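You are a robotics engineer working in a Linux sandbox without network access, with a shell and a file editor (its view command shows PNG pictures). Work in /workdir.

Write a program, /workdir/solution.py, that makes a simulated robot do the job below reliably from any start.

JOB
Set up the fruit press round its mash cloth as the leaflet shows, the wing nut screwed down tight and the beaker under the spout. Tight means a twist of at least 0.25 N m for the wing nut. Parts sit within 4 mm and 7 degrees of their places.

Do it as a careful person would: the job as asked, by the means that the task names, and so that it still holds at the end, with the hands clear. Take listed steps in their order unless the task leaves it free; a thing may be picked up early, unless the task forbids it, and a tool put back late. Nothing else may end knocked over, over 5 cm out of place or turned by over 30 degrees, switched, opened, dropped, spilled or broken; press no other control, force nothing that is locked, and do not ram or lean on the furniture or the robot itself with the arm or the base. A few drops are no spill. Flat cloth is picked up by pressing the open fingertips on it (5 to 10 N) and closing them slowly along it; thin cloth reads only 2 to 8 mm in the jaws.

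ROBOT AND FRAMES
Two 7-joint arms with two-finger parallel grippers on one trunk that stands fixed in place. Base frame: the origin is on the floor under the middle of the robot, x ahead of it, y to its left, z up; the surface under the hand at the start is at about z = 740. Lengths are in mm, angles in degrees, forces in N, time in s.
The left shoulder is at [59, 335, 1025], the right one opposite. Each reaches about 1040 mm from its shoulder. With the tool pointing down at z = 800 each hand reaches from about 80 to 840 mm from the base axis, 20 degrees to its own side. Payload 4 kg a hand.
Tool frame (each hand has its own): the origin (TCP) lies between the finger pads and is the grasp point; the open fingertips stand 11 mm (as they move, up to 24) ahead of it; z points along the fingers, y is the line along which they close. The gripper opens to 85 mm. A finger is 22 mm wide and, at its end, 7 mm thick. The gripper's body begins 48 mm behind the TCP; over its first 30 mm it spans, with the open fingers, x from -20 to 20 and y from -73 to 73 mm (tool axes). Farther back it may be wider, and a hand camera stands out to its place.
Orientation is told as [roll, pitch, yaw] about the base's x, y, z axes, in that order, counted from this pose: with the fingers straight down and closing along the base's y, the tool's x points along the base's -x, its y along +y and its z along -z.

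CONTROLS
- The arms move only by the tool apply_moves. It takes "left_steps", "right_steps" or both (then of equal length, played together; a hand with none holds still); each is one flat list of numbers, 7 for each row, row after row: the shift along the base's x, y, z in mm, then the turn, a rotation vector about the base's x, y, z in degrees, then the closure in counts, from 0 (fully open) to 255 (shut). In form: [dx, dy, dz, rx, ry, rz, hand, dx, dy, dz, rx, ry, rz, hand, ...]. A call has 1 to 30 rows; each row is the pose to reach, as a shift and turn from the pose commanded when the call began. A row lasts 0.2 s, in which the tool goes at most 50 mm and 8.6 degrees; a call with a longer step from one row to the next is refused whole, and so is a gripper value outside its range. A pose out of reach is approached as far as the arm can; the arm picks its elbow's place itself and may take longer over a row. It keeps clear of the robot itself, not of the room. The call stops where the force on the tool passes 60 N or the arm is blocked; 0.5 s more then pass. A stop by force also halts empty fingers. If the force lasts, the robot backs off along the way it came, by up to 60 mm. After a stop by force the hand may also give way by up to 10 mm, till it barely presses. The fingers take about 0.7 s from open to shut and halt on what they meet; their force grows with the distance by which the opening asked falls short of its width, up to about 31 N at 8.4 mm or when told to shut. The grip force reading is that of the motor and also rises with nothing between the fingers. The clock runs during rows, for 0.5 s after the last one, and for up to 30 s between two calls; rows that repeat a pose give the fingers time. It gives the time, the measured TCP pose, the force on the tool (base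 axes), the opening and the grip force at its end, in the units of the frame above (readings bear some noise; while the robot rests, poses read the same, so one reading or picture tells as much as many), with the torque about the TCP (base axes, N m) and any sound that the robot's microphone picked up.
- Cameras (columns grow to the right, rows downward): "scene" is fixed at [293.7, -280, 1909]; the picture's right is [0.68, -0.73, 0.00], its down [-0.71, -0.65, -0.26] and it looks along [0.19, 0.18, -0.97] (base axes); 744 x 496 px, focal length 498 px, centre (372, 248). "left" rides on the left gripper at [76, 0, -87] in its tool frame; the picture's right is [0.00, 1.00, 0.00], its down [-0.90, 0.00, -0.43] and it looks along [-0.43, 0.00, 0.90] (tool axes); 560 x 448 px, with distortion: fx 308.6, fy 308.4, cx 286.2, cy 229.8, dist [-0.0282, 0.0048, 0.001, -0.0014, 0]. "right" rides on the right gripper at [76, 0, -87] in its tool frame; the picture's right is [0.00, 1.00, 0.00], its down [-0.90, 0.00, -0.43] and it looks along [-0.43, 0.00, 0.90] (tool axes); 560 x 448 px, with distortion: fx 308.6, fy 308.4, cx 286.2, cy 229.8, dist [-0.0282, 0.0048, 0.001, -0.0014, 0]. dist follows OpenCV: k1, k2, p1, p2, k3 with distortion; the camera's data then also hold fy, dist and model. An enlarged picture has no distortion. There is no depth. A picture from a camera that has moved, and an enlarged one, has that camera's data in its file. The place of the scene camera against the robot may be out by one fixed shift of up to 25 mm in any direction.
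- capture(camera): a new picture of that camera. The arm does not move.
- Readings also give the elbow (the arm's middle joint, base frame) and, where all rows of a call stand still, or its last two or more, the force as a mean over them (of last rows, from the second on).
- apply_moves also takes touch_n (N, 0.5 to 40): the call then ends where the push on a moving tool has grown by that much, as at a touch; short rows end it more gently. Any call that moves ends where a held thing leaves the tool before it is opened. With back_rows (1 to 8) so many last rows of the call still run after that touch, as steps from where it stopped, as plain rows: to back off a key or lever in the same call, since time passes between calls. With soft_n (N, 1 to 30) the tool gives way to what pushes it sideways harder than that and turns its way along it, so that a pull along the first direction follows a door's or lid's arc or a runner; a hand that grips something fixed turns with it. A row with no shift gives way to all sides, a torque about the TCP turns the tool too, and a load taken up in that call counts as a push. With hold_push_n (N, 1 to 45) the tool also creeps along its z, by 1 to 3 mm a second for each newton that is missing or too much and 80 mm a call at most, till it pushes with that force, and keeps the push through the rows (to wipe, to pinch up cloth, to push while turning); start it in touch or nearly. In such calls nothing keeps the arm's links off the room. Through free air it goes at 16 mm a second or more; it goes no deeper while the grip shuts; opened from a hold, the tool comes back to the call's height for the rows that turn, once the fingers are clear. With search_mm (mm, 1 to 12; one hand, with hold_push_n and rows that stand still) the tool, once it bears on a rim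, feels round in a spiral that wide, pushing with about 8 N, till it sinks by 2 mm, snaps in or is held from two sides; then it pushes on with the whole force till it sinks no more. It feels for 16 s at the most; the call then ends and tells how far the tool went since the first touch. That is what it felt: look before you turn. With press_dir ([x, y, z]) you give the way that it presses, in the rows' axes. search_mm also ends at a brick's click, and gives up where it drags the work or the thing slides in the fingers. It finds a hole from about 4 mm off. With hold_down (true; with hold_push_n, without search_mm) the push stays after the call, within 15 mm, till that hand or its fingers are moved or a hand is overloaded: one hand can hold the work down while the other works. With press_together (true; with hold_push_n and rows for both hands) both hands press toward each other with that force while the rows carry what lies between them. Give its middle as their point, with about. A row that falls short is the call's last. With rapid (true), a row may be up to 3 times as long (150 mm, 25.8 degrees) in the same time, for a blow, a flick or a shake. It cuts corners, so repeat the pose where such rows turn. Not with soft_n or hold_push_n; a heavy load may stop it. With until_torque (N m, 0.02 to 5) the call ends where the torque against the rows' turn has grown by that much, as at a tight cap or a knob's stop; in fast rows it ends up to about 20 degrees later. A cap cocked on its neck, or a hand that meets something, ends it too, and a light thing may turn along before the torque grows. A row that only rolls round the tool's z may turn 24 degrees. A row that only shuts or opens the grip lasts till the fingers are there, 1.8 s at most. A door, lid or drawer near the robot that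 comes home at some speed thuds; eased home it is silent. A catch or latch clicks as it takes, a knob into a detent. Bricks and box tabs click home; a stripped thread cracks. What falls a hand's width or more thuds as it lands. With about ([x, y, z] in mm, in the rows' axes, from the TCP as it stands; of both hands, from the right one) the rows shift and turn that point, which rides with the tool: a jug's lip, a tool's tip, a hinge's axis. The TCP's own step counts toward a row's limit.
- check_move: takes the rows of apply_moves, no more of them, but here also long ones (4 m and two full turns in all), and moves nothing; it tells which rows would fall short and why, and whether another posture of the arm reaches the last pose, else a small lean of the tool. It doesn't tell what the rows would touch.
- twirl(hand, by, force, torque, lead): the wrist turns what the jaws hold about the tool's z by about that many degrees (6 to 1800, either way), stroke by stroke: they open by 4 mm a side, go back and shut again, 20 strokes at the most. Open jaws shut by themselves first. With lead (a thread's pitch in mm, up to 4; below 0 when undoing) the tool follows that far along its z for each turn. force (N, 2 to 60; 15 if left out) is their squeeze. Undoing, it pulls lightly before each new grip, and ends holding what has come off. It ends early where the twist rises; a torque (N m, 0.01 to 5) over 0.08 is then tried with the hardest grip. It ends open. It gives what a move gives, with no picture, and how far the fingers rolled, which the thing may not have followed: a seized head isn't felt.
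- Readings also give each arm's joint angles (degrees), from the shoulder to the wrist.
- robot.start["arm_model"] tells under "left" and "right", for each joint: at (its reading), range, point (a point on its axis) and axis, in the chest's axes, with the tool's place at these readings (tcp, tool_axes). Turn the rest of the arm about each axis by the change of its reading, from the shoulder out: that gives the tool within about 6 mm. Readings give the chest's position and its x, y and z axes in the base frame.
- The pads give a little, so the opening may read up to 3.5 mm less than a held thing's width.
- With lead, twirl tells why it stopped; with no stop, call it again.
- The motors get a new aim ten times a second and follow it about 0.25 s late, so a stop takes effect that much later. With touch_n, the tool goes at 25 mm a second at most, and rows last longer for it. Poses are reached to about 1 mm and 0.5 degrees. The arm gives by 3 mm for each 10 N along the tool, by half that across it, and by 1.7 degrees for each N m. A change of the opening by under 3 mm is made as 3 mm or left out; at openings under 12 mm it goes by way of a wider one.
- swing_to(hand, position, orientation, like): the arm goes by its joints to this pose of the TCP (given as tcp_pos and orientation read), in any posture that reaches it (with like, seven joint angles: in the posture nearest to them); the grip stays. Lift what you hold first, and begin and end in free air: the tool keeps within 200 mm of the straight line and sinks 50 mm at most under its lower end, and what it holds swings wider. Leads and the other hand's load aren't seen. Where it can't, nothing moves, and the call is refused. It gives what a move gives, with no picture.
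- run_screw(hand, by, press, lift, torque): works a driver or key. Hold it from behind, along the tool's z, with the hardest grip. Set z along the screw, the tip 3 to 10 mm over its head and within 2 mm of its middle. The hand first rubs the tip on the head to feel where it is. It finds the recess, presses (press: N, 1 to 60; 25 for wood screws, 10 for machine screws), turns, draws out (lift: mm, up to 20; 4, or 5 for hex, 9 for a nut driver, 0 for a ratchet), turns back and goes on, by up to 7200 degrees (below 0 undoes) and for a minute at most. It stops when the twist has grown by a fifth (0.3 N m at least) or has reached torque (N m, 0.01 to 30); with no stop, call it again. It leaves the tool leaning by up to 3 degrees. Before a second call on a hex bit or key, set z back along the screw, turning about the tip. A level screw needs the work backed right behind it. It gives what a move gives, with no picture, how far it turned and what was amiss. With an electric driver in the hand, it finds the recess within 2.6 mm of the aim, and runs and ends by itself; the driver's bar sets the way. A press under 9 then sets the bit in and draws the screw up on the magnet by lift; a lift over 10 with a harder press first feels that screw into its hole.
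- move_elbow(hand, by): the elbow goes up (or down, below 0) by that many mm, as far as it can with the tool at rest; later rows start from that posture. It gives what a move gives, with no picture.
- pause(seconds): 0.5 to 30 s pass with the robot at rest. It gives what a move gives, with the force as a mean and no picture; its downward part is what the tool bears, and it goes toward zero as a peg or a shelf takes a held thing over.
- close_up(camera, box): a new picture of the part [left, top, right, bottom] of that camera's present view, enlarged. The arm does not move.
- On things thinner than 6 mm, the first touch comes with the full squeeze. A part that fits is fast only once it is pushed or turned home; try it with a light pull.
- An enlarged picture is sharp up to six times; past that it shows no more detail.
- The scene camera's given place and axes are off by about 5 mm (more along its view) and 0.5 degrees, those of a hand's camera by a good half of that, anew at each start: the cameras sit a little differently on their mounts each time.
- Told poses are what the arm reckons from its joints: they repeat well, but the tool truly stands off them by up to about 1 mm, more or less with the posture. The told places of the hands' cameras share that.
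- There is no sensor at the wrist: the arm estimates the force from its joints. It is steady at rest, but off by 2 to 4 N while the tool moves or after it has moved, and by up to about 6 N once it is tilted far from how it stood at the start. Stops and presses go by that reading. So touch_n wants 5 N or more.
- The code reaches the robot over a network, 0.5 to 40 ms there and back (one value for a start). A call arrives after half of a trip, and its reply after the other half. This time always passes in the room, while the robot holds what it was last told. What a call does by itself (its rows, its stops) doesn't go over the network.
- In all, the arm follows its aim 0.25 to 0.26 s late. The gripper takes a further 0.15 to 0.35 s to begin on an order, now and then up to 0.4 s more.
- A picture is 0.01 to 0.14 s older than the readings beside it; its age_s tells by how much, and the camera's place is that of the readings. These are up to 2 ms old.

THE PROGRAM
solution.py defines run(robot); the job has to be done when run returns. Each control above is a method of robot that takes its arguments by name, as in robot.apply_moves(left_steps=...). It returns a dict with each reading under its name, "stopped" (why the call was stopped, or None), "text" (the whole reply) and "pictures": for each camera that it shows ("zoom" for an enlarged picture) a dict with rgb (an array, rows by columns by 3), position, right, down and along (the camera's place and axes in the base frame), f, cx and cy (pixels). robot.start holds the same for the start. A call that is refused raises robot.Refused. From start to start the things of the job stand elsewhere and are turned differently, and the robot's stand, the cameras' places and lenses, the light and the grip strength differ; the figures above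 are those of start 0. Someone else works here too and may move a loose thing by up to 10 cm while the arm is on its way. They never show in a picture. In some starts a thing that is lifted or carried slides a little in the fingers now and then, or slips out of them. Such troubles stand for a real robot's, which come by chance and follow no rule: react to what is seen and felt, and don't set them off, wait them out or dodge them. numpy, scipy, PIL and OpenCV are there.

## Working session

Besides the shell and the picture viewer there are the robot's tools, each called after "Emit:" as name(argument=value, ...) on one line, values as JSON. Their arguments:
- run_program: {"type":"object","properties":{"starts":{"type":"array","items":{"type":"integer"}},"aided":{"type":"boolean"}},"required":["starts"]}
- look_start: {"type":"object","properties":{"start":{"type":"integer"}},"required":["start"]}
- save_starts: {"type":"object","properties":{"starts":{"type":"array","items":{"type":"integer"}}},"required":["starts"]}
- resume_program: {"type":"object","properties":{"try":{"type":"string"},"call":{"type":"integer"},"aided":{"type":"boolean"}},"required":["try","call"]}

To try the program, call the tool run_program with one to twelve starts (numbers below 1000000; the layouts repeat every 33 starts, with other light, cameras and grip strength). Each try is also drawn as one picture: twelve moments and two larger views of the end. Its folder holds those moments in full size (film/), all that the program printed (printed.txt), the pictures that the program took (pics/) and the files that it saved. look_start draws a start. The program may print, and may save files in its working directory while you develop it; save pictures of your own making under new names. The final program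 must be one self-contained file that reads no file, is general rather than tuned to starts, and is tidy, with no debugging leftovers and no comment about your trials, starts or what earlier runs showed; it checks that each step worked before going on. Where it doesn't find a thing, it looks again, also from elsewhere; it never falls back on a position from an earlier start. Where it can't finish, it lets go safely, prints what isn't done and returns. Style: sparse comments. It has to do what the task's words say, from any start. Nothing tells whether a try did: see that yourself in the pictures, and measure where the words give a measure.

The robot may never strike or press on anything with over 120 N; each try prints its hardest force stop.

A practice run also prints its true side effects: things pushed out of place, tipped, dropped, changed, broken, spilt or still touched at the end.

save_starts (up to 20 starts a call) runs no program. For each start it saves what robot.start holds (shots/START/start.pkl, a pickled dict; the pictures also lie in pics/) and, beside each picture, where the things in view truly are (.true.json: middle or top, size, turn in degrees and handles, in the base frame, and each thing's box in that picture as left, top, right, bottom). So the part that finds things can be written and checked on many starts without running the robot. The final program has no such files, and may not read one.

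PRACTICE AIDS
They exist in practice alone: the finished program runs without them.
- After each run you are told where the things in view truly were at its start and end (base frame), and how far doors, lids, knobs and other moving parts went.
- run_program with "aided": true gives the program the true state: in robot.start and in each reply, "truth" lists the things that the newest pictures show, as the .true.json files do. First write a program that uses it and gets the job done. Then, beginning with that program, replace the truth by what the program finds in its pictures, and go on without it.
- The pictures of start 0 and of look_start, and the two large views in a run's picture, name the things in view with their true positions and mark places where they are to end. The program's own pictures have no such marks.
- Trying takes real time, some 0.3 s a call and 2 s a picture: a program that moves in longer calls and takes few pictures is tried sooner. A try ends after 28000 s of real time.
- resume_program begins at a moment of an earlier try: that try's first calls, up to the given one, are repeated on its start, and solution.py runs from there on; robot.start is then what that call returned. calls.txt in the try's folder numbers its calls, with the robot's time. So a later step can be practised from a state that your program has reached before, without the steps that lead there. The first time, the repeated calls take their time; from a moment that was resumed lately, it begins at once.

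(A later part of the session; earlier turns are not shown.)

```bash
cd /workdir; sed -n 92,116p src/35_fit.py; cat src/40_plan.py src/45_places.py
```

```text
def calibrate(views, things, slack=0.0):
    """Fits the cameras' mounts together with the poses of the things, which may show up to slack out of place."""
    cameras = list(dict.fromkeys(view.camera for view in views))
    seen = []
    for view, (k, thing) in itertools.product(views, enumerate(things)):
        screens = screens_of(things, thing)
        index = view.visible(thing.shape, thing.pose, screens)
        if len(index) > 20:
            shown = thing.pose
            if slack:
                shown = sweep([view], thing.shape, [shown], view.pose[:3, :2].T, slack, 1.5, screens)
            seen.append((view, k, index, shown[:3, 3] - thing.pose[:3, 3]))
    spread = np.r_[np.tile([3, 3, 5, 0.4, 0.4, 0.4], len(cameras)), np.tile(ON_TABLE, len(things))]
    total = np.zeros(len(spread))
    for step, blur in enumerate((2.5, 3.0, 2.5, 2.0, 1.5, 1.0, 0.7, 0.5, 0.35, 0.35)):
        normal, target = np.diag(1 / spread ** 2), -total / spread ** 2
        frames = [shift(*thing.pose[:3, 3]) for thing in things]
        for view, k, index, lead in seen:
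            lead = lead * (step == 0)
            shown = shift(*lead) @ things[k].pose
            offsets, weights, slopes, points, _ = edge_pull(view, things[k].shape, shown, index, blur)
            rows = np.c_[-twist_rows(slopes, points, view.pose), twist_rows(slopes, points, frames[k])]
            columns = (6 * np.array([[cameras.index(view.camera)], [len(cameras) + k]]) + np.arange(6)).ravel()
            normal[np.ix_(columns, columns)] += rows.T @ (rows * weights[:, None])
# ---------------------------------------------------------------- grips

class Grip:
    """A way to pinch a part: the tool's pose in the part's frame."""

    def __init__(self, pose, width, cost):
        self.pose, self.width, self.cost = pose, width, cost


def pinches(frame, width, face, anchors, cost=0.0, widest=None, by_corner=False):
    """Grips that close along the frame's y on a face (x0, x1, z0, z1), leaning every way about that line.

    With widest, the pads cover no more than that of the face's top edge, evenly about its middle.
    With by_corner, a corner of the pads reaches to the anchor, as it must for a part that lies flat.
    """
    x0, x1, z0, z1 = face
    spots = np.stack(np.meshgrid(np.linspace(x0, x1, 25), [0.0], np.linspace(z0, z1, 11)), -1).reshape(-1, 3)
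    pad = np.mgrid[-11:11.1:0.5, 0:1, -37:0.1:0.5].reshape(3, -1).T
    area = (x1 - x0) * (z1 - z0)
    leans, bites = (range(24, 91, 6), [0]) if by_corner else (range(-176, 180, 8), (-1, 2, 5, 8))
    for (x, z), lean, bite in itertools.product(anchors, leans, bites):
        tip = shift(x, 0, z) @ turn(y=lean) @ turn(y=180) @ shift(-11 * by_corner, 0, bite)
        if widest:
            covered = apply(tip, pad)
            covered = covered[covered[:, 2] < z1, 0]
            if not len(covered) or np.ptp(covered) > widest or abs(lean) > 70:
                continue
            tip = shift(-(covered.min() + covered.max()) / 2) @ tip
        local = apply(inverse(tip), spots)
        held = ((np.abs(local[:, 0]) < 11) & (local[:, 2] < 0) & (local[:, 2] > -37)).mean() * area / min(area, 280)
        for flip in (0, 180) if held > (0.18 if by_corner else 0.35) else ():
            yield Grip(frame @ tip @ turn(z=flip) @ shift(z=-fingertip(width)), width,
                       cost + 3 * max(1 - held, 0) ** 2 + abs(x) / 90)


@functools.lru_cache(maxsize=None)
def grips_of(kind, toppled):
    """The usual grips, and with toppled also those that turn a part over."""
    across, along = turn(z=90), (0, 12, -12, 22, -22, 29, -29)

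    def stave(k):
        return turn(z=25.2 * k) @ shift(59.9) @ across

    usual = {
        BASKET: [(stave(k), 7, (-10, 10, 70, 92), [(0, 83), (0, 91)], 0.25 * k * k, 29) for k in range(-2, 3)],
        BOARD: [(shift(NOTCH) @ across, 14, (-40, 40, 12, 25), [(x, 19) for x in along])],
        BLOCK: [(np.eye(4), 14, (-40, 40, 1.5, 18.5), [(x, 11) for x in along]),
                (across, 80, (-7, 7, 0, 20), [(0, 10)], 2.5)],
        PLATE: [(np.eye(4), 30, (-1, 1, 9, 20), [(0, 13)])],
        NUT: [(turn(z=yaw), 27.2, (-1, 1, 2, 18), [(0, 9)], abs(yaw) / 35) for yaw in (0, 25, -25)],
        STAPLE: [(across, 30, (-3, 3, 3, 16), [(0, 9)]), (np.eye(4), 6, (-15, 15, 4, 16), [(0, 10)], 0.8)],
        BEAKER: [(np.eye(4), 50, (-1, 1, 26, 49), [(0, 33), (6, 33), (-6, 33)]),
                 (shift(y=22.4), 7, (-8, 8, 36, 52), [(0, 42)], 2.0, 29)]}
    turning = {
        BASKET: [(stave(3 * k), 7, (-10, 10, 28, 68), [(4 * k, 48)]) for k in (1, -1)]
        + [(stave(2.1 * k), 8.5, (-15, 15, 70, 92), [(0, z) for z in (83, 85, 88)], 0.5, 33) for k in (1, -1)]
        + [(shift(10, 78 * k, LUG_TOP - 5.4) @ ON_EDGE, 10.8, (-8, 8, -6, 6), [(-2, 0), (2, 0)], 1.0) for k in (1, -1)],
        BLOCK: [(across, 80, (-7, 7, 0, 20), [(-5, z) for z in (9, 13, 17, 21)], 0, None, True),
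                (shift(z=10) @ ON_EDGE, 20, (-14, 14, -7, 7), [(0, 0), (6, 1), (-6, 1)])],
        NUT: [(shift(z=9) @ ON_EDGE, 18, (-8, 8, -13, 13), [(0, 0)]),
              (across, 79, (-4, 4, 24.5, 27), [(0, 25.7)]),
              (across, 79, (-4, 4, 24.5, 27), [(-0.5, 25.7), (-2, 25.7), (-2, 33)], 0, None, True)],
        STAPLE: [(end @ across, 30, (-3, 3, 0, 16), [(-1.5, z) for z in (7, 9, 11, 13, 19)], 0, None, True)
                 for end in (np.eye(4), shift(z=16) @ turn(x=180))]
        + [(shift(z=-3) @ ON_EDGE, 38, (-12, 12, -2, 2), [(0, 0.5)], 1.0)],
        BEAKER: [(across, 50, (-1, 1, 8, 44), [(0, 26)])]}
    families = usual[kind] + (turning.get(kind, []) if toppled else [])
    return [grip for family in families for grip in pinches(*family)]


# ---------------------------------------------------------------- clearance and routes

ROOMY = 20.0


def clearance(side, poses, balls, things):
    """For each tool pose, how far the balls it carries and the forearm stay from the things and the table."""
    poses = np.asarray(poses)
    points = balls[:, :3] @ poses[:, :3, :3].transpose(0, 2, 1) + poses[:, None, :3, 3]
    wrist = poses[:, :3, 3] - HAND_LENGTH * poses[:, :3, 2]
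    forearm = np.linspace(wrist, posture(side, poses)[4], 7, axis=1)
    points, radii = np.concatenate([points, forearm], 1), np.r_[balls[:, 3], np.full(7, 52.0)]
    x, y, z = np.moveaxis(points, 2, 0).astype(np.float32)
    gaps = np.minimum((z - radii).min(1) - TABLE, ROOMY)
    reach = (radii + ROOMY).astype(np.float32)
    for thing in things:
        corners = apply(thing.pose, thing.shape.corners).astype(np.float32)
        low, high = corners.min(0), corners.max(0)
        which, ball = np.nonzero((z < high[2] + reach) & (x > low[0] - reach) & (x < high[0] + reach)
                                 & (y > low[1] - reach) & (y < high[1] + reach))
        if len(which):
            distances = thing.shape.distance(apply(inverse(thing.pose), points[which, ball]))
            np.minimum.at(gaps, which, distances - radii[ball] - (10 if thing.kind is LEAFLET else 0))
    return gaps


def hand_balls(gap, load=None, in_hand=None):
    balls = gripper_balls(round(min(gap, OPEN)))
    if load is None:
        return balls
    points = apply(in_hand, load.points[::max(1, len(load.points) // 250)])
    return np.r_[balls, np.c_[points, np.zeros(len(points))]]


def within_reach(side, course):
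    """This course, drawn in toward the shoulder until the arm reaches it."""
    course = course.copy()
    inward = unit(SHOULDER[:2] * [1, side] - course[:2])
    while posture(side, from_course(side, course))[0][0] > 705 and course[0] > 300:
        course[:2] += 8 * inward
    return course


def headroom(poses, balls, dome):
    """How far the balls are above the height for travel, which rises to a wide dome over the press if one is given."""
    points = balls[:, :3] @ poses[:, :3, :3].transpose(0, 2, 1) + poses[:, None, :3, 3]
    away = np.inf if dome is None else np.linalg.norm(points[..., :2] - dome, axis=2) - balls[:, 3]
    return (points[..., 2] - balls[:, 3] - TABLE - np.interp(away, (125, 195, 250), (255, 185, 100))).min(1)


def plan_route(side, start, goal, balls, things, dome, rng):
    """Courses from start to goal that keep in reach, clear of the things and well above the table."""
    ends = from_course(side, [start, goal])
    end_gaps, end_strain = clearance(side, ends, balls, things), strain(side, ends, True).max()
    end_room = headroom(ends, balls, dome)

    def length(a, b):
        return np.abs((b - a) * [1, 1, 1, 1.5, 2, 2]).max(-1)

    @functools.lru_cache(maxsize=None)
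    def passable(i, j):
        poses = from_course(side, np.linspace(stops[i], stops[j], int(length(stops[i], stops[j]) / 12) + 2))
        if strain(side, poses, True).max() > max(1, end_strain + 0.02):
            return False
        away = poses[:, None, :3, 3] - ends[:, :3, 3]
        room = (end_room - 12 + 0.8 * np.linalg.norm(away[..., :2], axis=2)).min(1)
        if (headroom(poses, balls, dome) < np.minimum(room, 0)).any():
            return False
        need = np.minimum((end_gaps - 1.5 + 0.06 * np.linalg.norm(away, axis=2)).min(1), 18)
        return all((clearance(side, poses[k::4], balls, things) >= need[k::4]).all() for k in range(min(4, len(poses))))

    def above(course, z):
        return within_reach(side, np.r_[course[:2], max(course[2], z), course[3:]])

    def somewhere():
        share = rng.choice([0, 1, rng.uniform()])
        course = start + share * (goal - start) + rng.normal(0, [1, 1, 0, 0.2, 0.08, 0.08]) * rng.uniform(0, 150)
        course[3] = np.clip(course[3], min(start[3], goal[3], 70), max(start[3], goal[3], 290))
        course[4:] *= rng.choice([1, rng.uniform()])
        return above(course, rng.uniform(850, 1180))

    stops = [start, goal] + [above(course, z) for z in range(860, 1150, 35) for course in (start, goal)]
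    for extra in (0, 40, 160):
        stops += [somewhere() for _ in range(extra)]
        costs = length(np.array(stops)[:, None], np.array(stops)) + 60
        blocked = [k for k in range(2, len(stops)) if not passable(k, k)]
        costs[blocked] = costs[:, blocked] = np.inf
        for _ in range(600):
            before = dijkstra(costs, indices=1, return_predecessors=True)[1]
            if before[0] < 0:
                break
            route = [0]
            while route[-1] != 1:
                route.append(int(before[route[-1]]))
            barred = next((leg for leg in zip(route, route[1:]) if not passable(*sorted(leg))), None)
            if barred is None:
                route = np.array(stops)[route]
                return route[np.r_[True, length(route[:-1], route[1:]) > 0.01]]
            costs[barred] = costs[barred[::-1]] = np.inf
    return None


# ---------------------------------------------------------------- choosing how to take a part and put it down

LIFT = 45.0
PUSH = 60.0
HANDY = np.array([480.0, 0.0])


class Spot:
    """Where a part is to be put: poses that will do, the way in as shifts in the base frame, and what bears it."""

    def __init__(self, poses, way_in, entry=((0, 0, 0),), place=None, support=None):
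        self.on_support = inverse(support.pose) @ poses if support else np.asarray(poses)
        self.way_in = np.asarray(way_in, float)
        self.entry = np.r_[self.way_in[-1:], entry]
        self.place, self.support = place, support
        self.slack = 3.0 if support else 6.0

    @property
    def poses(self):
        return self.support.pose @ self.on_support if self.support else self.on_support

    def at_height(self, z):
        """The shift on the last stretch of the way in, at this height above the seat."""
        return np.array([*(np.interp(z, self.entry[::-1, 2], self.entry[::-1, k]) for k in (0, 1)), z])


def awkwardness(side, poses, shifts):
    """A cost for tool poses, also when shifted so; infinite where the arm should not try."""
    worst = np.max([strain(side, shift(*s) @ poses) for s in [(0, 0, 0), *shifts]], axis=0)
    lean = np.degrees(np.arccos(np.clip(-poses[..., 2, 2], -1, 1)))
    sight = poses[..., 2, :3] @ unit(LENS)
    cost = 1.8 * worst ** 2 + 1.5 * ramp(worst, 0.9, 1) + (lean / 55) ** 2 + 2 * ramp(-sight, -0.8, -0.3)
    return np.where((worst < 1) & (lean < 70) & (side * poses[..., 1, 3] > -400), cost, np.inf)


def tightness(gap):
    return np.where(gap > 1.2, 1.2 * (1 - np.minimum(gap, 6) / 6) ** 2, np.inf)


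def approach(side, tool, width, thing, others):
    """A cost for how tight it is to come round a part, the opening for that, and the direction to come from."""
    def room(way, gap, things):
        return clearance(side, [shift(*d * way) @ tool for d in (0, 12, 25, LIFT)], hand_balls(gap), things).min()

    options = []
    for gap, extra in ((min(width + 18, OPEN), 0), (min(width + 9, OPEN), 0.4)):
        options.append((tightness(room(UP, gap, others + [thing])) + extra, gap, UP))
        if options[-1][0] > 1 and thing.toppled:
            least = min(room(UP, gap, others), room(-tool[:3, 2], gap, others + [thing]))
            options.append((tightness(least) + extra + 0.5, gap, -tool[:3, 2]))
    return min(options, key=lambda option: option[0])


def ways_out(tool):
    return [unit(UP - tool[:3, 2]), -tool[:3, 2], UP, unit(UP - 3 * tool[:3, 2] * [1, 1, 0])]


def way_out(side, tool, gap, things):
    """The shift that takes the open hand away from a part, and the least clearance on the way."""
    options = []
    for way in ways_out(tool):
        path = np.array([shift(*(d * way)) @ tool for d in (3, 7, 11, 15, 20, 25, 31, 42, 58)])
        if strain(side, path, True).max() < 1:
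            gaps = clearance(side, path, hand_balls(gap), things)
            options.append((min(gaps.min(), 2.5) + 0.1 * np.minimum(gaps, 5).sum(), gaps.min(), 58 * way))
    return max(options, key=lambda option: option[0])[1:] if options else (-1.0, 58 * UP)


def put_cost(side, kind, grip, pose, spot, things):
    tool = pose @ grip.pose
    corners = np.r_[spot.way_in, [[0, 0, 0]]]
    path = [shift(*s) @ tool for a, b in zip(corners, corners[1:]) for s in np.linspace(a, b, 3)]
    gap = clearance(side, path, hand_balls(grip.width), things).min()
    if gap > 1.2:
        gap = min(gap, 2.5 + way_out(side, tool, grip.width + 2 * spot.slack, things + [Thing(kind, pose)])[0],
                  clearance(side, [tool], hand_balls(grip.width + 2 * spot.slack), things)[0] + 1)
    return tightness(gap)


def best_goal(side, kind, grip, spot, things, bound=np.inf):
    """The cost of putting a part down with this grip, and the index of the best of the spot's poses."""
    return cheapest(awkwardness(side, spot.poses @ grip.pose, spot.way_in), bound,
                    lambda js: clearance(side, spot.poses[js] @ grip.pose,
                                         hand_balls(grip.width + 2 * spot.slack), things) + 1,
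                    lambda j: put_cost(side, kind, grip, spot.poses[j], spot, things))


class Move:
    """A part, lying in the pose source, taken to a spot by one arm with one grip."""

    def __init__(self, cost, thing, side, grip, source, spot):
        self.cost, self.thing, self.side, self.grip, self.source, self.spot = cost, thing, side, grip, source, spot


def choose_move(thing, spot, things, sides, bound=np.inf):
    """The best way to bring a thing to a spot in one go, or None; sides maps each arm's side to an extra cost."""
    grips = grips_of(thing.kind, thing.toppled or Thing(thing.kind, spot.poses[0]).toppled)
    poses = np.array([grip.pose for grip in grips])
    sources = thing.pose @ np.array(likenesses(thing.kind))
    others = [other for other in things if other is not thing]
    downward = [((ends[:, 2, :3] @ poses[:, :3, 2].T) < -0.3).any(0) for ends in (sources, spot.poses)]
    queue = []
    for side, extra in sides.items():
        usable = np.flatnonzero(np.all(downward, axis=0))
        take = awkwardness(side, sources[:, None] @ poses[usable], [LIFT * UP])
        usable, take = usable[np.isfinite(take.min(0))], take[:, np.isfinite(take.min(0))]
        put = awkwardness(side, spot.poses[:, None] @ poses[usable], spot.way_in).min(0)
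        for k in np.flatnonzero(np.isfinite(put)):
            grip = grips[usable[k]]
            failures = sum(np.abs(difference(old, grip.pose)).max() < 10 for old in thing.bad_grips)
            cost = extra + grip.cost + 1.5 * failures
            queue.append((cost + take[:, k].min() + put[k], cost, side, grip, take[:, k]))
    best = None
    for least, cost, side, grip, take in sorted(queue, key=lambda entry: entry[0]):
        if least >= bound:
            break
        put, j = best_goal(side, thing.kind, grip, spot, others, bound - cost - take.min())
        if j is None:
            continue
        take, i = cheapest(take, bound - cost - put,
                           lambda js: clearance(side, sources[js] @ grip.pose, hand_balls(grip.width + 9), others),
                           lambda i: approach(side, sources[i] @ grip.pose, grip.width, thing, others)[0])
        if cost + put + take < bound:
            best = Move(cost + put + take, thing, side, grip, sources[i], spot)
            bound = best.cost - 0.1
    return best


def choose_way(thing, spots, things, sides, bound=np.inf):
    """The best move to any of these spots; the first is preferred."""
    best = None
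    for spot in spots:
        best = choose_move(thing, spot, things, sides, min(bound, best.cost - 0.6 if best else np.inf)) or best
    return best


def cheapest(costs, bound, quick_gaps, full_cost):
    """The least sum under the bound of a known cost and one that is slow to find, and its index."""
    best = np.inf, None
    hopeful = np.flatnonzero(costs < bound)
    if len(hopeful):
        for least, index in sorted(zip(costs[hopeful] + tightness(quick_gaps(hopeful)), hopeful)):
            if least >= min(bound, best[0] - 0.1):
                break
            best = min(best, (costs[index] + full_cost(index), index), key=lambda entry: entry[0])
    return best


def outline_of(things):
    """Opposite corners of a rectangle of table: that round all that stands on it, and a little to the sides."""
    corners = np.concatenate([apply(thing.pose, thing.shape.corners) for thing in things])
    feet = corners[corners[:, 2] < TABLE + 5, :2]
    return np.array([feet.min(0) - [0, 60], feet.max(0) + [0, 60]])


def overhang(table, points):
    """How far each point is outside the table's known outline."""
    return np.maximum(table[0] - points[..., :2], points[..., :2] - table[1]).max(-1)


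def free_places(thing, things, table, count):
    """Places on the table, well apart, with room for this thing; the handiest first."""
    grid = np.mgrid[430:790:15, -570:571:15].reshape(2, -1).T
    taken = np.concatenate([apply(other.pose, other.shape.points[::3]) for other in things if other is not thing])
    size = np.linalg.norm((thing.shape.corners - thing.shape.middle)[:, :2], axis=1).max()
    room = np.where(overhang(table, grid) < -20 - size / 2, cKDTree(taken[:, :2]).query(grid)[0] - size, 0)
    costs = np.linalg.norm(grid - HANDY, axis=1) / 300 + 2 * (1 - ramp(room, 0, 50))
    places = []
    for k in np.argsort(costs):
        if room[k] > 8 and len(places) < count and all(np.linalg.norm(grid[k] - place) > 90 for place in places):
            places.append(grid[k])
    return places


def choose_push(thing, things, table):
    """The arm, the pose of its shut fingers behind a part, and the shift that gives the part most room; or None."""
    others, points = [other for other in things if other is not thing], apply(thing.pose, thing.shape.points)
    firm = [other for other in others if other.place or other.kind not in (BLOCK, BOARD, PLATE, NUT)]
    foot = np.r_[thing.middle[:2], max(points[:, 2].min(), TABLE) + 3]
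    poses = np.array([tool_pose(foot, yaw, lean) @ shift(11 * np.sign(lean), 0, -fingertip(0))
                      for yaw in range(0, 360, 20) for lean in range(-45, 46, 15)])

    def gaps(way, obstacles):
        return [min(other.shape.distance(apply(inverse(other.pose), points + d * way)).min() for other in obstacles)
                for d in (0, 6, 15, 30, 45, PUSH)]

    options = []
    for way in np.c_[arc(1, count=24), np.zeros(24)]:
        to_firm, to_all, goal = gaps(way, firm), gaps(way, others), foot + PUSH * way
        if min(to_firm) > min(to_firm[0], 0) - 1 and overhang(table, goal) < max(overhang(table, foot), -35):
            worth = min(to_all[-1], 30) / 15 - 2 * (min(to_all[1:]) < -1) - np.linalg.norm(goal[:2] - HANDY) / 60
            in_line = np.abs((points - foot) @ np.cross(way, UP)) < 15
            starts = shift(*(((points - foot) @ way)[in_line].min() - 17) * way) @ poses
            stroke = (PUSH + 8) * way
            for side in SIDES.values():
                room = [clearance(side, raised(starts, z), hand_balls(0), things) for z in (0, 20, LIFT)]
                room += [clearance(side, shift(*s * stroke) @ starts, hand_balls(0), firm) for s in (0.3, 0.6, 1)]
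                costs = awkwardness(side, starts, [LIFT * UP, stroke]) + tightness(np.min(room, axis=0)) - worth
                options.append((costs.min(), side, starts[costs.argmin()], stroke))
    cost, *push = min(options, key=lambda option: option[0], default=[np.inf])
    return push if np.isfinite(cost) else None


def joined(spots):
    """A list with one spot that has the poses of all these, whose ways in are the same."""
    return [Spot(np.concatenate([spot.poses for spot in spots]), first.way_in, support=first.support)
            for first in spots[:1]]


def choose_detour(thing, stops, spots, things, sides, bound=np.inf):
    """The first of two moves that bring a thing to one of the spots by way of one of the stops, or None."""
    best, others = None, [other for other in things if other is not thing]
    for stop in stops:
        waiting = Thing(thing.kind, stop.poses[0])
        first = choose_move(thing, stop, things, sides, bound - 0.3)
        second = first and choose_way(waiting, spots, others + [waiting], dict.fromkeys(sides, 0), bound - first.cost)
        if second:
            best, bound = first, first.cost + second.cost - 0.2
    return best


# ---------------------------------------------------------------- the leaflet's places, in the base's frame

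class Place:
    """A part's pose in the press, its possible ways there through the air, and its way on while it slides in."""

    def __init__(self, name, kind, pose, ways_in, entry=((0, 0, 0),)):
        self.name, self.kind, self.pose = name, kind, pose
        self.ways_in, self.entry = np.array(ways_in, float), np.array(entry, float)

    def spots(self, press):
        turns = [turn(z=yaw) for yaw in range(0, 360, 15)] if self.kind is NUT else likenesses(self.kind)
        poses, axes = press.pose @ self.pose @ np.array(turns), press.pose[:3, :3].T
        return [Spot(poses, way_in @ axes, self.entry @ axes, self, press) for way_in in self.ways_in]


def pair(name, kind, pose, ways_in, entry=((0, 0, 0),)):
    """Two places opposite each other."""
    return [Place(name, kind, T @ pose, apply(T, ways_in), apply(T, entry)) for T in (turn(z=0), turn(z=180))]


LAYER = CLOTH_TOP + BATTEN_TOP - 6
NUT_SEAT = LAYER + 54
STEPS = [
    pair("basket half", BASKET, shift(z=TRAY_FLOOR),
         [[(out + 4, 0, 50), (out, 0, 22), (2.5, 0, 19)] for out in (30, 12)],
         [(2.5, 0, 9), (0.5, 0, 4), (0.3, 0, 0)]),
    pair("staple", STAPLE, shift(0, LUG_HOLE[1], TRAY_FLOOR + LUG_TOP),
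         [[(0, out, 55), (0, 0, 27)] for out in (8, 0)]),
    pair("half board", BOARD, shift(z=CLOTH_TOP),
         [[(out + 3, 0, 47), (out, 0, 30), (0.3, 0, 27)] for out in (25, 12)],
         [(0.3, 0, 20), (1.2, 0, 16), (1.2, 0, 7), (0.5, 0, 2)]),
    pair("lower block", BLOCK, shift(0, NOTCH, LAYER),
         [[(0, out, 35), (0, 0, 11)] for out in (16, 4)]),
    pair("upper block", BLOCK, shift(NOTCH, 0, LAYER + 14) @ turn(z=90),
         [[(out, 0, 35), (0, 0, 11)] for out in (16, 4)]),
    [Place("pressure plate", PLATE, shift(z=LAYER + 34), [[(0, 0, 62), (0, 0, 47)]])],
    [Place("wing nut", NUT, shift(z=SPINDLE_TOP - 12.5), [[(0, 0, 33), (0, 0, 18)]])],
    [Place("beaker", BEAKER, shift(*BEAKER_SPOT),
           [[(x, y, 32), (x, y, 6), (0, 0, 5)] for x, y in ((0, -19), (36, -4), (-36, -4))])]]


def misfit(place, pose):
    """How far, in mm and degrees, a part with this pose in the base's frame is from its place."""
    middle = shift(*place.kind.shape.middle)
    steps = np.array([difference(place.pose @ same @ middle, pose @ middle) for same in likenesses(place.kind)])
    if place.kind in (PLATE, NUT, BEAKER):
        steps = np.array([[*steps[0, :3], tilt(pose), 0, 0]])
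    if place.kind is NUT:
        steps[:, 2] -= steps[:, 2].clip(NUT_SEAT - place.pose[2, 3], 0)
    return min(np.linalg.norm(steps.reshape(-1, 2, 3), axis=2), key=sum)
```

```bash
cd /workdir; cat src/50_rig.py src/60_scene.py
```

```text
# ---------------------------------------------------------------- the robot's controls

TURNS_COUNT = np.array([1, 1, 1, 3, 3, 3])  # a degree weighs as much as 3 mm


class Setback(Exception):
    """Something did not go as meant; the step is begun afresh."""


class Misfit(Setback):
    """A part has been tried in its place in vain."""


class Arm:
    """One arm with its gripper and camera."""

    def __init__(self, rig, name):
        self.rig, self.name, self.side = rig, name, SIDES[name]
        self.camera = Camera()
        self.closure = 0
        self.aim = self.pose
        self.load = self.hold = self.grip = self.view = None
        self.parked = False

    def reading(self, what):
        return self.rig.readings[f"{self.name}_{what}"]

    @property
    def pose(self):
        pose = shift(*self.reading("tcp_pos"))
        pose[:3, :3] = Rotation.from_euler("xyz", self.reading("orientation"), degrees=True).as_matrix() @ DOWNWARD
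        return pose

    @property
    def gap(self):
        return self.reading("finger_gap")

    @property
    def holding(self):
        return self.load is not None and self.gap > self.grip.width - 3.5

    force = property(lambda self: np.array(self.reading("force")))  # dev

    @property
    def course(self):
        return to_course(self.side, self.pose, self.reading("joint angles")[6])

    def rows(self, poses):
        rows, last = [], np.zeros(3)
        for pose in poses:
            step = difference(self.aim, pose)
            other = step[3:] - 360 * unit(step[3:])
            last = min(step[3:], other, key=lambda r: np.linalg.norm(r - last))
            rows += [*step[:3], *last, self.closure]
        return {f"{self.name}_steps": [round(float(v), 3) for v in rows]}

    def play(self, poses, **options):
        """Runs through the poses, one a row; tells why it ended early, or None."""
        for first in range(0, len(poses), 30):
            chunk = poses[first:first + 30]
            reply = self.rig.call("apply_moves", **self.rows(chunk), **options)
            trouble = reply["stopped"] or ("out of reach" if "out of reach" in reply["text"] else None)
            self.aim = self.halted_on([self.aim] + list(chunk), trouble) if trouble else chunk[-1]
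            if trouble and "left the tool" in trouble and self.load is None:
                return self.play(self.still_ahead(poses[first:]), **options)
            if trouble:
                return trouble
        return None

    def still_ahead(self, poses):
        return poses[int(np.argmin([np.linalg.norm(difference(self.aim, pose) * TURNS_COUNT) for pose in poses])):]

    def feel(self, poses, force):
        """Like play, but ends at a touch; as the force reading may jump in free air, a touch has to come twice."""
        last = np.full(3, np.inf)
        while True:
            trouble = self.play(poses, touch_n=force)
            if not trouble or "as much as was asked" not in trouble or np.linalg.norm(self.pose[:3, 3] - last) < 3:
                return trouble
            last, poses = self.pose[:3, 3], self.still_ahead(poses)

    def take_bearing(self):
        """In free air the tool is on average where it was sent, so the readings correct the reckoned aim."""
        lag = difference(self.aim, self.pose)
        self.aim = moved(self.aim, lag * (0.3 if (np.abs(lag) < [1.6, 1.6, 1.6, 1, 1, 1]).all() else 0.8))

    @property
    def wound_up(self):
        _, lift, twist = self.reading("joint angles")[:3]
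        return abs(twist) > 105 or abs(twist) > 50 and lift < 3

    def lift_elbow(self):
        """The routes are planned for an elbow that is up."""
        sag = posture(self.side, self.pose)[4][2] - self.reading("elbow")[2]
        if sag > 25 and not self.wound_up:
            self.rig.call("move_elbow", hand=self.name, by=float(sag))
            note("elbow", round(sag), self.reading("joint angles"), difference(self.aim, self.pose), self.rig.readings["clock"])  # dev

    def ease_joints(self):
        """Frees an arm that has run into the ends of its joints."""
        last_joint = self.reading("joint angles")[6]
        if abs(last_joint) > 168:
            self.glide(self.aim @ turn(z=-25 * self.side * np.sign(last_joint)), 10)
        self.rig.call("move_elbow", hand=self.name, by=150.0)

    def unwind(self):
        """Swings into the plain posture for the present pose."""
        _, roll, bend, spin, _ = posture(self.side, self.pose)
        like = [-self.side * bearing(self.side, self.pose[:3, 3]), 25, 0, 85, roll, bend, spin]
        self.rig.call("swing_to", hand=self.name, position=self.reading("tcp_pos"),
                      orientation=self.reading("orientation"), like=[float(angle) for angle in like])
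        note("unwind", self.reading("joint angles"), difference(self.aim, self.pose), self.rig.readings["clock"])  # dev
        self.aim = self.pose

    def halted_on(self, poses, trouble):
        """After a stop the commanded pose lies on the line of the row in which it came."""
        row = re.search(r"row (\d+)", trouble)
        if row and 0 < int(row[1]) < len(poses):
            weights = TURNS_COUNT ** 2
            for k in range(int(row[1]), 0, -1):
                line = difference(poses[k - 1], poses[k])
                if line @ line > 0.01:
                    share = (difference(poses[k - 1], self.pose) * weights) @ line / ((line * weights) @ line)
                    aim = moved(poses[k - 1], share * line)
                    return aim if np.abs(difference(aim, self.pose)).max() < 3 else self.pose
        return self.pose

    def paced(self, courses, speed):
        """Rows through these courses that start and end gently."""
        poses = []
        for a, b in zip(courses, courses[1:]):
            fine = from_course(self.side, np.linspace(a, b, 9))
            steps = np.array([difference(p, q) for p, q in zip(fine, fine[1:])])
            count = 8 * max(np.linalg.norm(steps[:, :3], axis=1).max() / speed,
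                            np.linalg.norm(steps[:, 3:], axis=1).max() / min(8.0, speed / 3))
            pace = np.minimum(np.arange(1, np.ceil(count) + 3), np.arange(np.ceil(count) + 2, 0, -1)).clip(0, 3)
            while pace.sum() < 3 * count:
                pace = np.insert(pace, len(pace) // 2, min(3, pace.max() + 1))
            share = np.cumsum(pace) / pace.sum()
            poses += list(from_course(self.side, a + share[:, None] * (b - a)))
        return poses

    def glide(self, goal, speed, touch=None):
        """A short straight move; speed in mm a row."""
        step = difference(self.aim, goal)
        count = int(np.ceil(max(np.linalg.norm(step[:3]) / speed, np.linalg.norm(step[3:]) / 6, 1)))
        poses = [moved(self.aim, step * (i + 1) / count) for i in range(count)] + [goal]
        return self.feel(poses, touch) if touch else self.play(poses)

    def ask_gap(self, gap):
        """The opening that goes with the next rows."""
        self.closure = int(np.clip(round((OPEN - gap) / 0.334), 0, 255))

    def set_gap(self, gap):
        self.ask_gap(gap)
        return self.play([self.aim] * 2)

    def look(self, at=None, radius=0.0):
        """A picture of the hand's camera; enlarged round a ball if one is given."""
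        if at is None:
            picture = self.rig.robot.capture(camera=self.name)["pictures"][self.name]
        else:
            whole = self.view
            size = np.clip(2 * radius * whole.scale(at), 120, whole.height) * np.array([1.25, 1])
            corner = np.clip(whole.project(at) - size / 2, 0, [whole.width, whole.height] - size)
            box = [int(v) for v in np.r_[corner, corner + size]]
            picture = self.rig.robot.close_up(camera=self.name, box=box)["pictures"]["zoom"]
        view = View(picture, self.camera, at is not None)
        self.camera.tool_offsets.append(inverse(view.told) @ self.pose)
        view.tool = view.told @ self.camera.tool
        view.screens.append((gripper_shape(round(self.gap)), view.tool, 1.5))
        if at is None:
            self.view = view
        return view


class Rig:
    def __init__(self, robot):
        self.robot = robot
        self.readings = robot.start
        self.arms = [Arm(self, name) for name in SIDES]

    def call(self, control, **arguments):
        try:
            self.readings = getattr(self.robot, control)(**arguments)
        except self.robot.Refused as refusal:
            raise Setback(f"{control} was refused: {refusal}") from refusal
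        return self.readings


# ---------------------------------------------------------------- getting about and knowing where things are

STEADY = np.array([2.0, 2.0, 0.3, 0.06, 0.06, 0.5])
SEATED = np.array([2.0, 2.0, 2.0, 3.0, 3.0, 3.0])
LEVEL = np.array([2.0, 2.0, 0.2, 0.2, 0.2, 3.0])
SLOT_DROP = 4.0  # a staple is let go this far above its block, to leave room for the fingers


class Workplace:
    """The two arms and what is known of the things on the table."""

    def __init__(self, robot):
        self.rig = Rig(robot)
        self.arms = {arm.side: arm for arm in self.rig.arms}
        self.things = [Thing(UNSEEN, shift(z=TABLE))]
        self.rng = np.random.default_rng(0)
        self.focus = self.table = None

    def of_kind(self, kind):
        return [thing for thing in self.things if thing.kind is kind]

    @property
    def base(self):
        return self.of_kind(BASE)[0]

    @property
    def assembly(self):
        return [thing for thing in self.things if thing.kind is BASE or thing.place]

    @property
    def solid_things(self):
        return [thing for thing in self.things if thing.kind is not UNSEEN]

    def on_press(self, thing):
        x, y, _ = apply(inverse(self.base.pose) @ thing.pose, thing.shape.middle)
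        return abs(x) < 115 and -165 < y < 110

    def slots(self):
        return [holder.pose @ shift(x, 0, 30.3) for holder in self.of_kind(HOLDER) for x in (-32, 32)]

    def free_slots(self):
        return [slot for slot in self.slots()
                if not any(alike(STAPLE, slot, staple.pose) for staple in self.of_kind(STAPLE))]

    def table_spots(self, thing, orientation, count):
        """Spots at which a part can wait turned like this: one for each of a few free places and each heading."""
        poses = thing.shape.resting(orientation) @ np.array(likenesses(thing.kind))
        return [Spot(shift(*place, TABLE) @ turn(z=yaw) @ poses, [(0, 0, 40), (0, 0, 14)])
                for place in free_places(thing, self.things, self.table, count)
                for yaw in range(0, thing.kind.period if tilt(orientation) < 5 else 360, 30)]

    def stands(self, thing, count=5):
        """Spots at which a part can wait upright."""
        if thing.kind is not STAPLE:
            return self.table_spots(thing, np.eye(4), count)
        return [Spot(raised(slot, SLOT_DROP) @ np.array(likenesses(STAPLE)), [(0, 0, 46), (0, 0, 23)], support=holder)
                for holder in self.of_kind(HOLDER) for slot in self.free_slots()]

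    def beds(self, thing):
        """Spots at which a part can wait on its side."""
        return self.table_spots(thing, thing.kind.bed, 5)

    def park(self, arm):
        if not arm.parked:
            self.go(arm, tool_pose((400, 570 * arm.side, 1080), 140 * arm.side))
            arm.parked = True
        if arm.wound_up:
            arm.unwind()

    def travel(self, arm, pose):
        self.park(self.arms[-arm.side])
        if arm.wound_up:
            self.park(arm)
        self.go(arm, pose)

    def go(self, arm, pose):
        balls = hand_balls(arm.gap, arm.load and arm.load.shape, arm.hold)
        obstacles = [thing for thing in self.things if thing is not arm.load]
        routes = (plan_route(arm.side, arm.course, to_course(arm.side, pose), balls, obstacles, dome, self.rng)
                  for dome in [base.pose[:2, 3] for base in self.of_kind(BASE)] + [None])
        route = next((route for route in routes if route is not None), None)
        if route is None:
            raise Setback("no clear way for the arm")
        arm.parked = False
        trouble = arm.play(arm.paced(route, 32 if arm.load else 45) + [pose])
        note(f"    go {arm.name} {arm.reading('joint angles')} {self.rig.readings['clock']}")  # dev
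        if trouble == "out of reach":
            arm.ease_joints()
        if trouble:
            raise Setback(f"the arm was stopped: {trouble}")
        arm.lift_elbow()
        arm.take_bearing()

    def viewpoints(self, arm, target, distance, spin=180.0, slant=0.0):
        """Poses from which the hand can look at the target, those nearest this spin and slant first."""
        angles = np.array(list(itertools.product(range(0, 360, 15), range(45, 140, 9))))
        poses = np.array([viewpoint(target, distance, *pair) for pair in angles])
        strains = strain(arm.side, poses)
        spins = 180 - arm.side * posture(arm.side, poses)[3]
        costs = np.abs(spins - spin) / 50 + np.abs(np.abs(angles[:, 1] - 90) - slant) / 15 + strains ** 2
        order = [k for k in np.argsort(costs) if strains[k] < 0.85 and arm.side * poses[k, 1, 3] > -330][:40]
        if not order:
            return []
        balls = hand_balls(OPEN, arm.load and arm.load.shape, arm.hold)
        gaps = clearance(arm.side, poses[order], balls, [thing for thing in self.things if thing is not arm.load])
        return poses[order][gaps >= ROOMY - 1]

    def look_at(self, arm, target, distance, spin=180.0, slant=0.0):
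        """A list with a view of the target, empty if the arm cannot get one."""
        for pose in self.viewpoints(arm, np.asarray(target, float), distance, spin, slant)[:3]:
            try:
                self.travel(arm, pose)
            except Setback:
                arm.aim = arm.pose
                continue
            view = arm.look()
            if arm.load:
                view.screens.append((arm.load.shape, view.tool @ arm.hold, 2.0))
            return [view]
        return []

    def table_views(self, variant=0):
        views = []
        for arm in self.arms.values():
            for x, y, spin in ((470, 440, 180), (750, 400, 130), (790, 110, 200), (470, 130, 250)):
                spin = 180 + arm.side * wrap(spin - 180 + 110 * variant, 280)
                views += self.look_at(arm, (x, arm.side * y, TABLE), 450, spin, 12 * (variant % 3))
        for view in views:
            view.learn_cast()
        return views

    def base_views(self, arms):
        return [view for arm in arms for spin in (100, 0, -100)
                for view in self.look_at(arm, self.base.pose[:3, 3] + 110 * UP, 330, 180 + arm.side * spin, 25)]

    def missing(self, kind):
        return kind.count - len(self.of_kind(kind))

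    def colours_of(self, views, thing):
        whole = [view for view in views if not view.enlarged]
        return colour_fit(whole, thing.kind, thing.pose, screens_of(self.solid_things, thing))

    def fill_slots(self, views):
        for staple in (Thing(STAPLE, slot) for slot in self.free_slots()):
            if self.missing(STAPLE) and self.colours_of(views, staple)[0] > 0.15:
                self.things.append(staple)

    def still_there(self, views, thing):
        if self.colours_of(views, thing)[1] < 0.5:
            return True
        least = thing.kind.least_score
        if thing.kind is STAPLE:
            return self.colours_of(views, thing)[0] > 0.7 * least
        fit = settle(views, thing, screens_of(self.things, thing))
        note(f"  still there? {thing.kind.name} e{fit:.2f} c{self.colours_of(views, thing)[0]:.2f}")  # dev
        return fit > 0.68 or fit > min(1.7 * least, 0.56) and fit * self.colours_of(views, thing)[0] > 0.7 * least

    def forget_moved(self, views):
        """Forgets the loose things that these views show to be gone."""
        for thing in list(self.things):
            if thing.kind in (STAPLE, *LOOSE) and not thing.place and not self.still_there(views, thing):
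                note(f"gone: {thing.kind.name} {thing.pose[:3, 3]}")  # dev
                self.things.remove(thing)

    def seek(self, kind, views, near):
        """Looks closely at the likeliest places for a missing thing; tells whether it was found."""
        screens = screens_of(self.solid_things)
        for point in stray_points(views, kind, screens, near)[:3]:
            arm = max(self.rig.arms, key=lambda arm: arm.side * point[1] - 200 * arm.parked)
            close = []
            for spin in (80, 180, 280):
                for view in self.look_at(arm, point, 180 + 1.5 * kind.shape.radius, spin, 25):
                    close += [view, arm.look(point, 45)] if kind is STAPLE else [view]
            whole = [view for view in close if not view.enlarged]
            points = [other for other in stray_points(whole, kind, screens, point)
                      if np.linalg.norm((other - point)[:2]) < 90]
            note(f"SEEK {kind.name} at {point} in {len(close)} views: {points[:2]}")  # dev
            likely = self.free_slots() if kind is STAPLE else []
            found = next(filter(None, (find_stray(close, kind, p, self.solid_things, likely) for p in points[:3])), [])
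            sketch(close, found, "seek")  # dev
            if found:
                self.things += found
                note(f"FOUND {kind.name} {found[0].middle} {heading(found[0].pose):.0f} t{tilt(found[0].pose):.0f}")  # dev
                return True
        return False

    def refresh(self, views, near):
        """Brings the map of the loose things up to date; tells whether all of them are in it."""
        self.forget_moved(views)
        return all([all(self.seek(kind, views, near) for _ in range(self.missing(kind))) for kind in (*LOOSE, STAPLE)])

    def fit_assembly(self, views, parts, motion, spread, reach):
        """How well these parts of the press fit the views after about this motion, and the motion found."""
        frame = motion @ self.base.pose @ shift(z=CLOTH_TOP)
        copies = [Thing(thing.kind, motion @ thing.pose) for thing in parts]
        screens = screens_of([thing for thing in self.things if thing not in parts])
        change, fit = refine(views, copies, spread, screens, frame, reach)
        step = difference(frame, change @ frame)
        note(f"  assembly {step} e{fit:.2f}")  # dev
        return fit, moved(frame, step * [1, 1, 0, 0, 0, 1]) @ inverse(frame) @ motion

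    def check_assembly(self, views, but=None):
        """Lets the map follow any shift of the press over the table that these views show."""
        parts = [thing for thing in self.assembly if thing is not but]
        fit, motion = self.fit_assembly(views, parts, np.eye(4), STEADY, 2.5)
        if fit < 0.55:
            poses = [shift(x, y) @ self.base.pose @ turn(z=yaw)
                     for x, y, yaw in itertools.product((-75, 0, 75), (-75, 0, 75), range(-18, 19, 6))]
            loads = screens_of([arm.load for arm in self.rig.arms if arm.load])
            far = sweep([view for view in views if not view.enlarged], BASE.shape, poses, np.eye(3)[:2], 36, 4.0, loads)
            far_fit, far_motion = self.fit_assembly(views, parts, far @ inverse(self.base.pose), ON_TABLE, 6)
            if far_fit > max(fit + 0.1, 0.5):
                note("PRESS MOVED", difference(self.base.pose, far_motion @ self.base.pose))  # dev
                fit, motion = far_fit, far_motion
        if fit < 0.25:
            raise Setback("the press is not where it was")
        for thing in self.assembly:
            thing.pose = motion @ thing.pose

    def inspect(self, views, thing, place):
        """Fits a part that should be in this place to the views; tells whether it is there."""
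        screens, meant, options = screens_of(self.things, thing), thing.pose, []
        for thing.pose, spread, doubt in ((meant, LEVEL, 0), (meant, SEATED, 0.1 / len(views) ** 2)):
            options.append((settle(views, thing, screens, spread, 2.5) - doubt, thing.pose))
        fit, thing.pose = max(options, key=lambda option: option[0])
        distance, angle = misfit(place, inverse(self.base.pose) @ thing.pose)
        sketch(views, self.assembly + [thing], "verify")  # dev
        note(f"VERIFY {place.name} {distance:.1f} mm {angle:.1f} deg e{options[0][0]:.2f}/{options[1][0]:.2f}")  # dev
        colours, shown = self.colours_of(views, thing)
        note(f"  colours {colours:.2f} {shown:.2f}")  # dev
        absent = thing.kind in (STAPLE, PLATE, BEAKER) and shown > 0.2 and colours < 0.2
        return fit > 0.4 and not absent and distance < 3.2 and angle < 5.5

    def look_again(self, arm, near, views, everywhere):
        """Looks round the place where something went wrong and, if need be, over the whole table."""
        views += [view for spin in (110, 250) for view in self.look_at(arm, np.r_[near[:2], TABLE], 380, spin, 18)]
        complete = self.refresh(views, near) and not everywhere
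        for variant in range(2):
            complete = complete or self.refresh(self.table_views(variant + everywhere), near)

    def find_rest(self, views):
        if self.missing(LEAFLET):
            self.things += find_leaflet(views, self.solid_things)
        for kind in LOOSE:
            self.things += find(views, kind, self.missing(kind), self.solid_things)
        self.fill_slots(views)

    def find_base(self):
        """Finds the base and roughly how the cameras sit; looks anew if the views disagree on its place."""
        unseen = list(self.things)
        for variant in range(3):
            self.things = list(unseen)
            for arm in self.rig.arms:
                arm.camera.mount = np.eye(4)
            views = self.table_views(variant)
            self.things += find(views, BASE, 1, [])
            if not self.missing(BASE):
                views += self.base_views(self.rig.arms[::-1])
                calibrate(views, [self.base], 18)
                fits = [settle([view], Thing(BASE, self.base.pose), [], STEADY, 2.5) for view in views
                        if len(view.visible(BASE.shape, self.base.pose)) > 60]
                note("base fits", np.array(fits))  # dev
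                if min(fits, default=0) > 0.45:
                    break
        if self.missing(BASE):
            raise Setback("the press base is not in sight")
        return views

    def survey(self):
        """Finds everything and learns how the hand cameras sit."""
        views = self.find_base()
        self.find_rest(views)
        calibrate(views, [thing for thing in self.solid_things if thing.kind not in (LEAFLET, STAPLE)])
        for variant in range(3):
            if any(self.missing(kind) for kind in (LEAFLET, STAPLE, *LOOSE)):
                self.find_rest(self.table_views(variant) if variant else views)
        self.things = self.solid_things
        self.table = outline_of(self.things)
        for arm in self.arms.values():  # dev
            note(arm.name, difference(np.eye(4), arm.camera.mount))  # dev
        for thing in self.things:  # dev
            note(thing.kind.name, thing.pose[:3, 3].round(1), round(heading(thing.pose), 1), round(tilt(thing.pose), 2))  # dev
```

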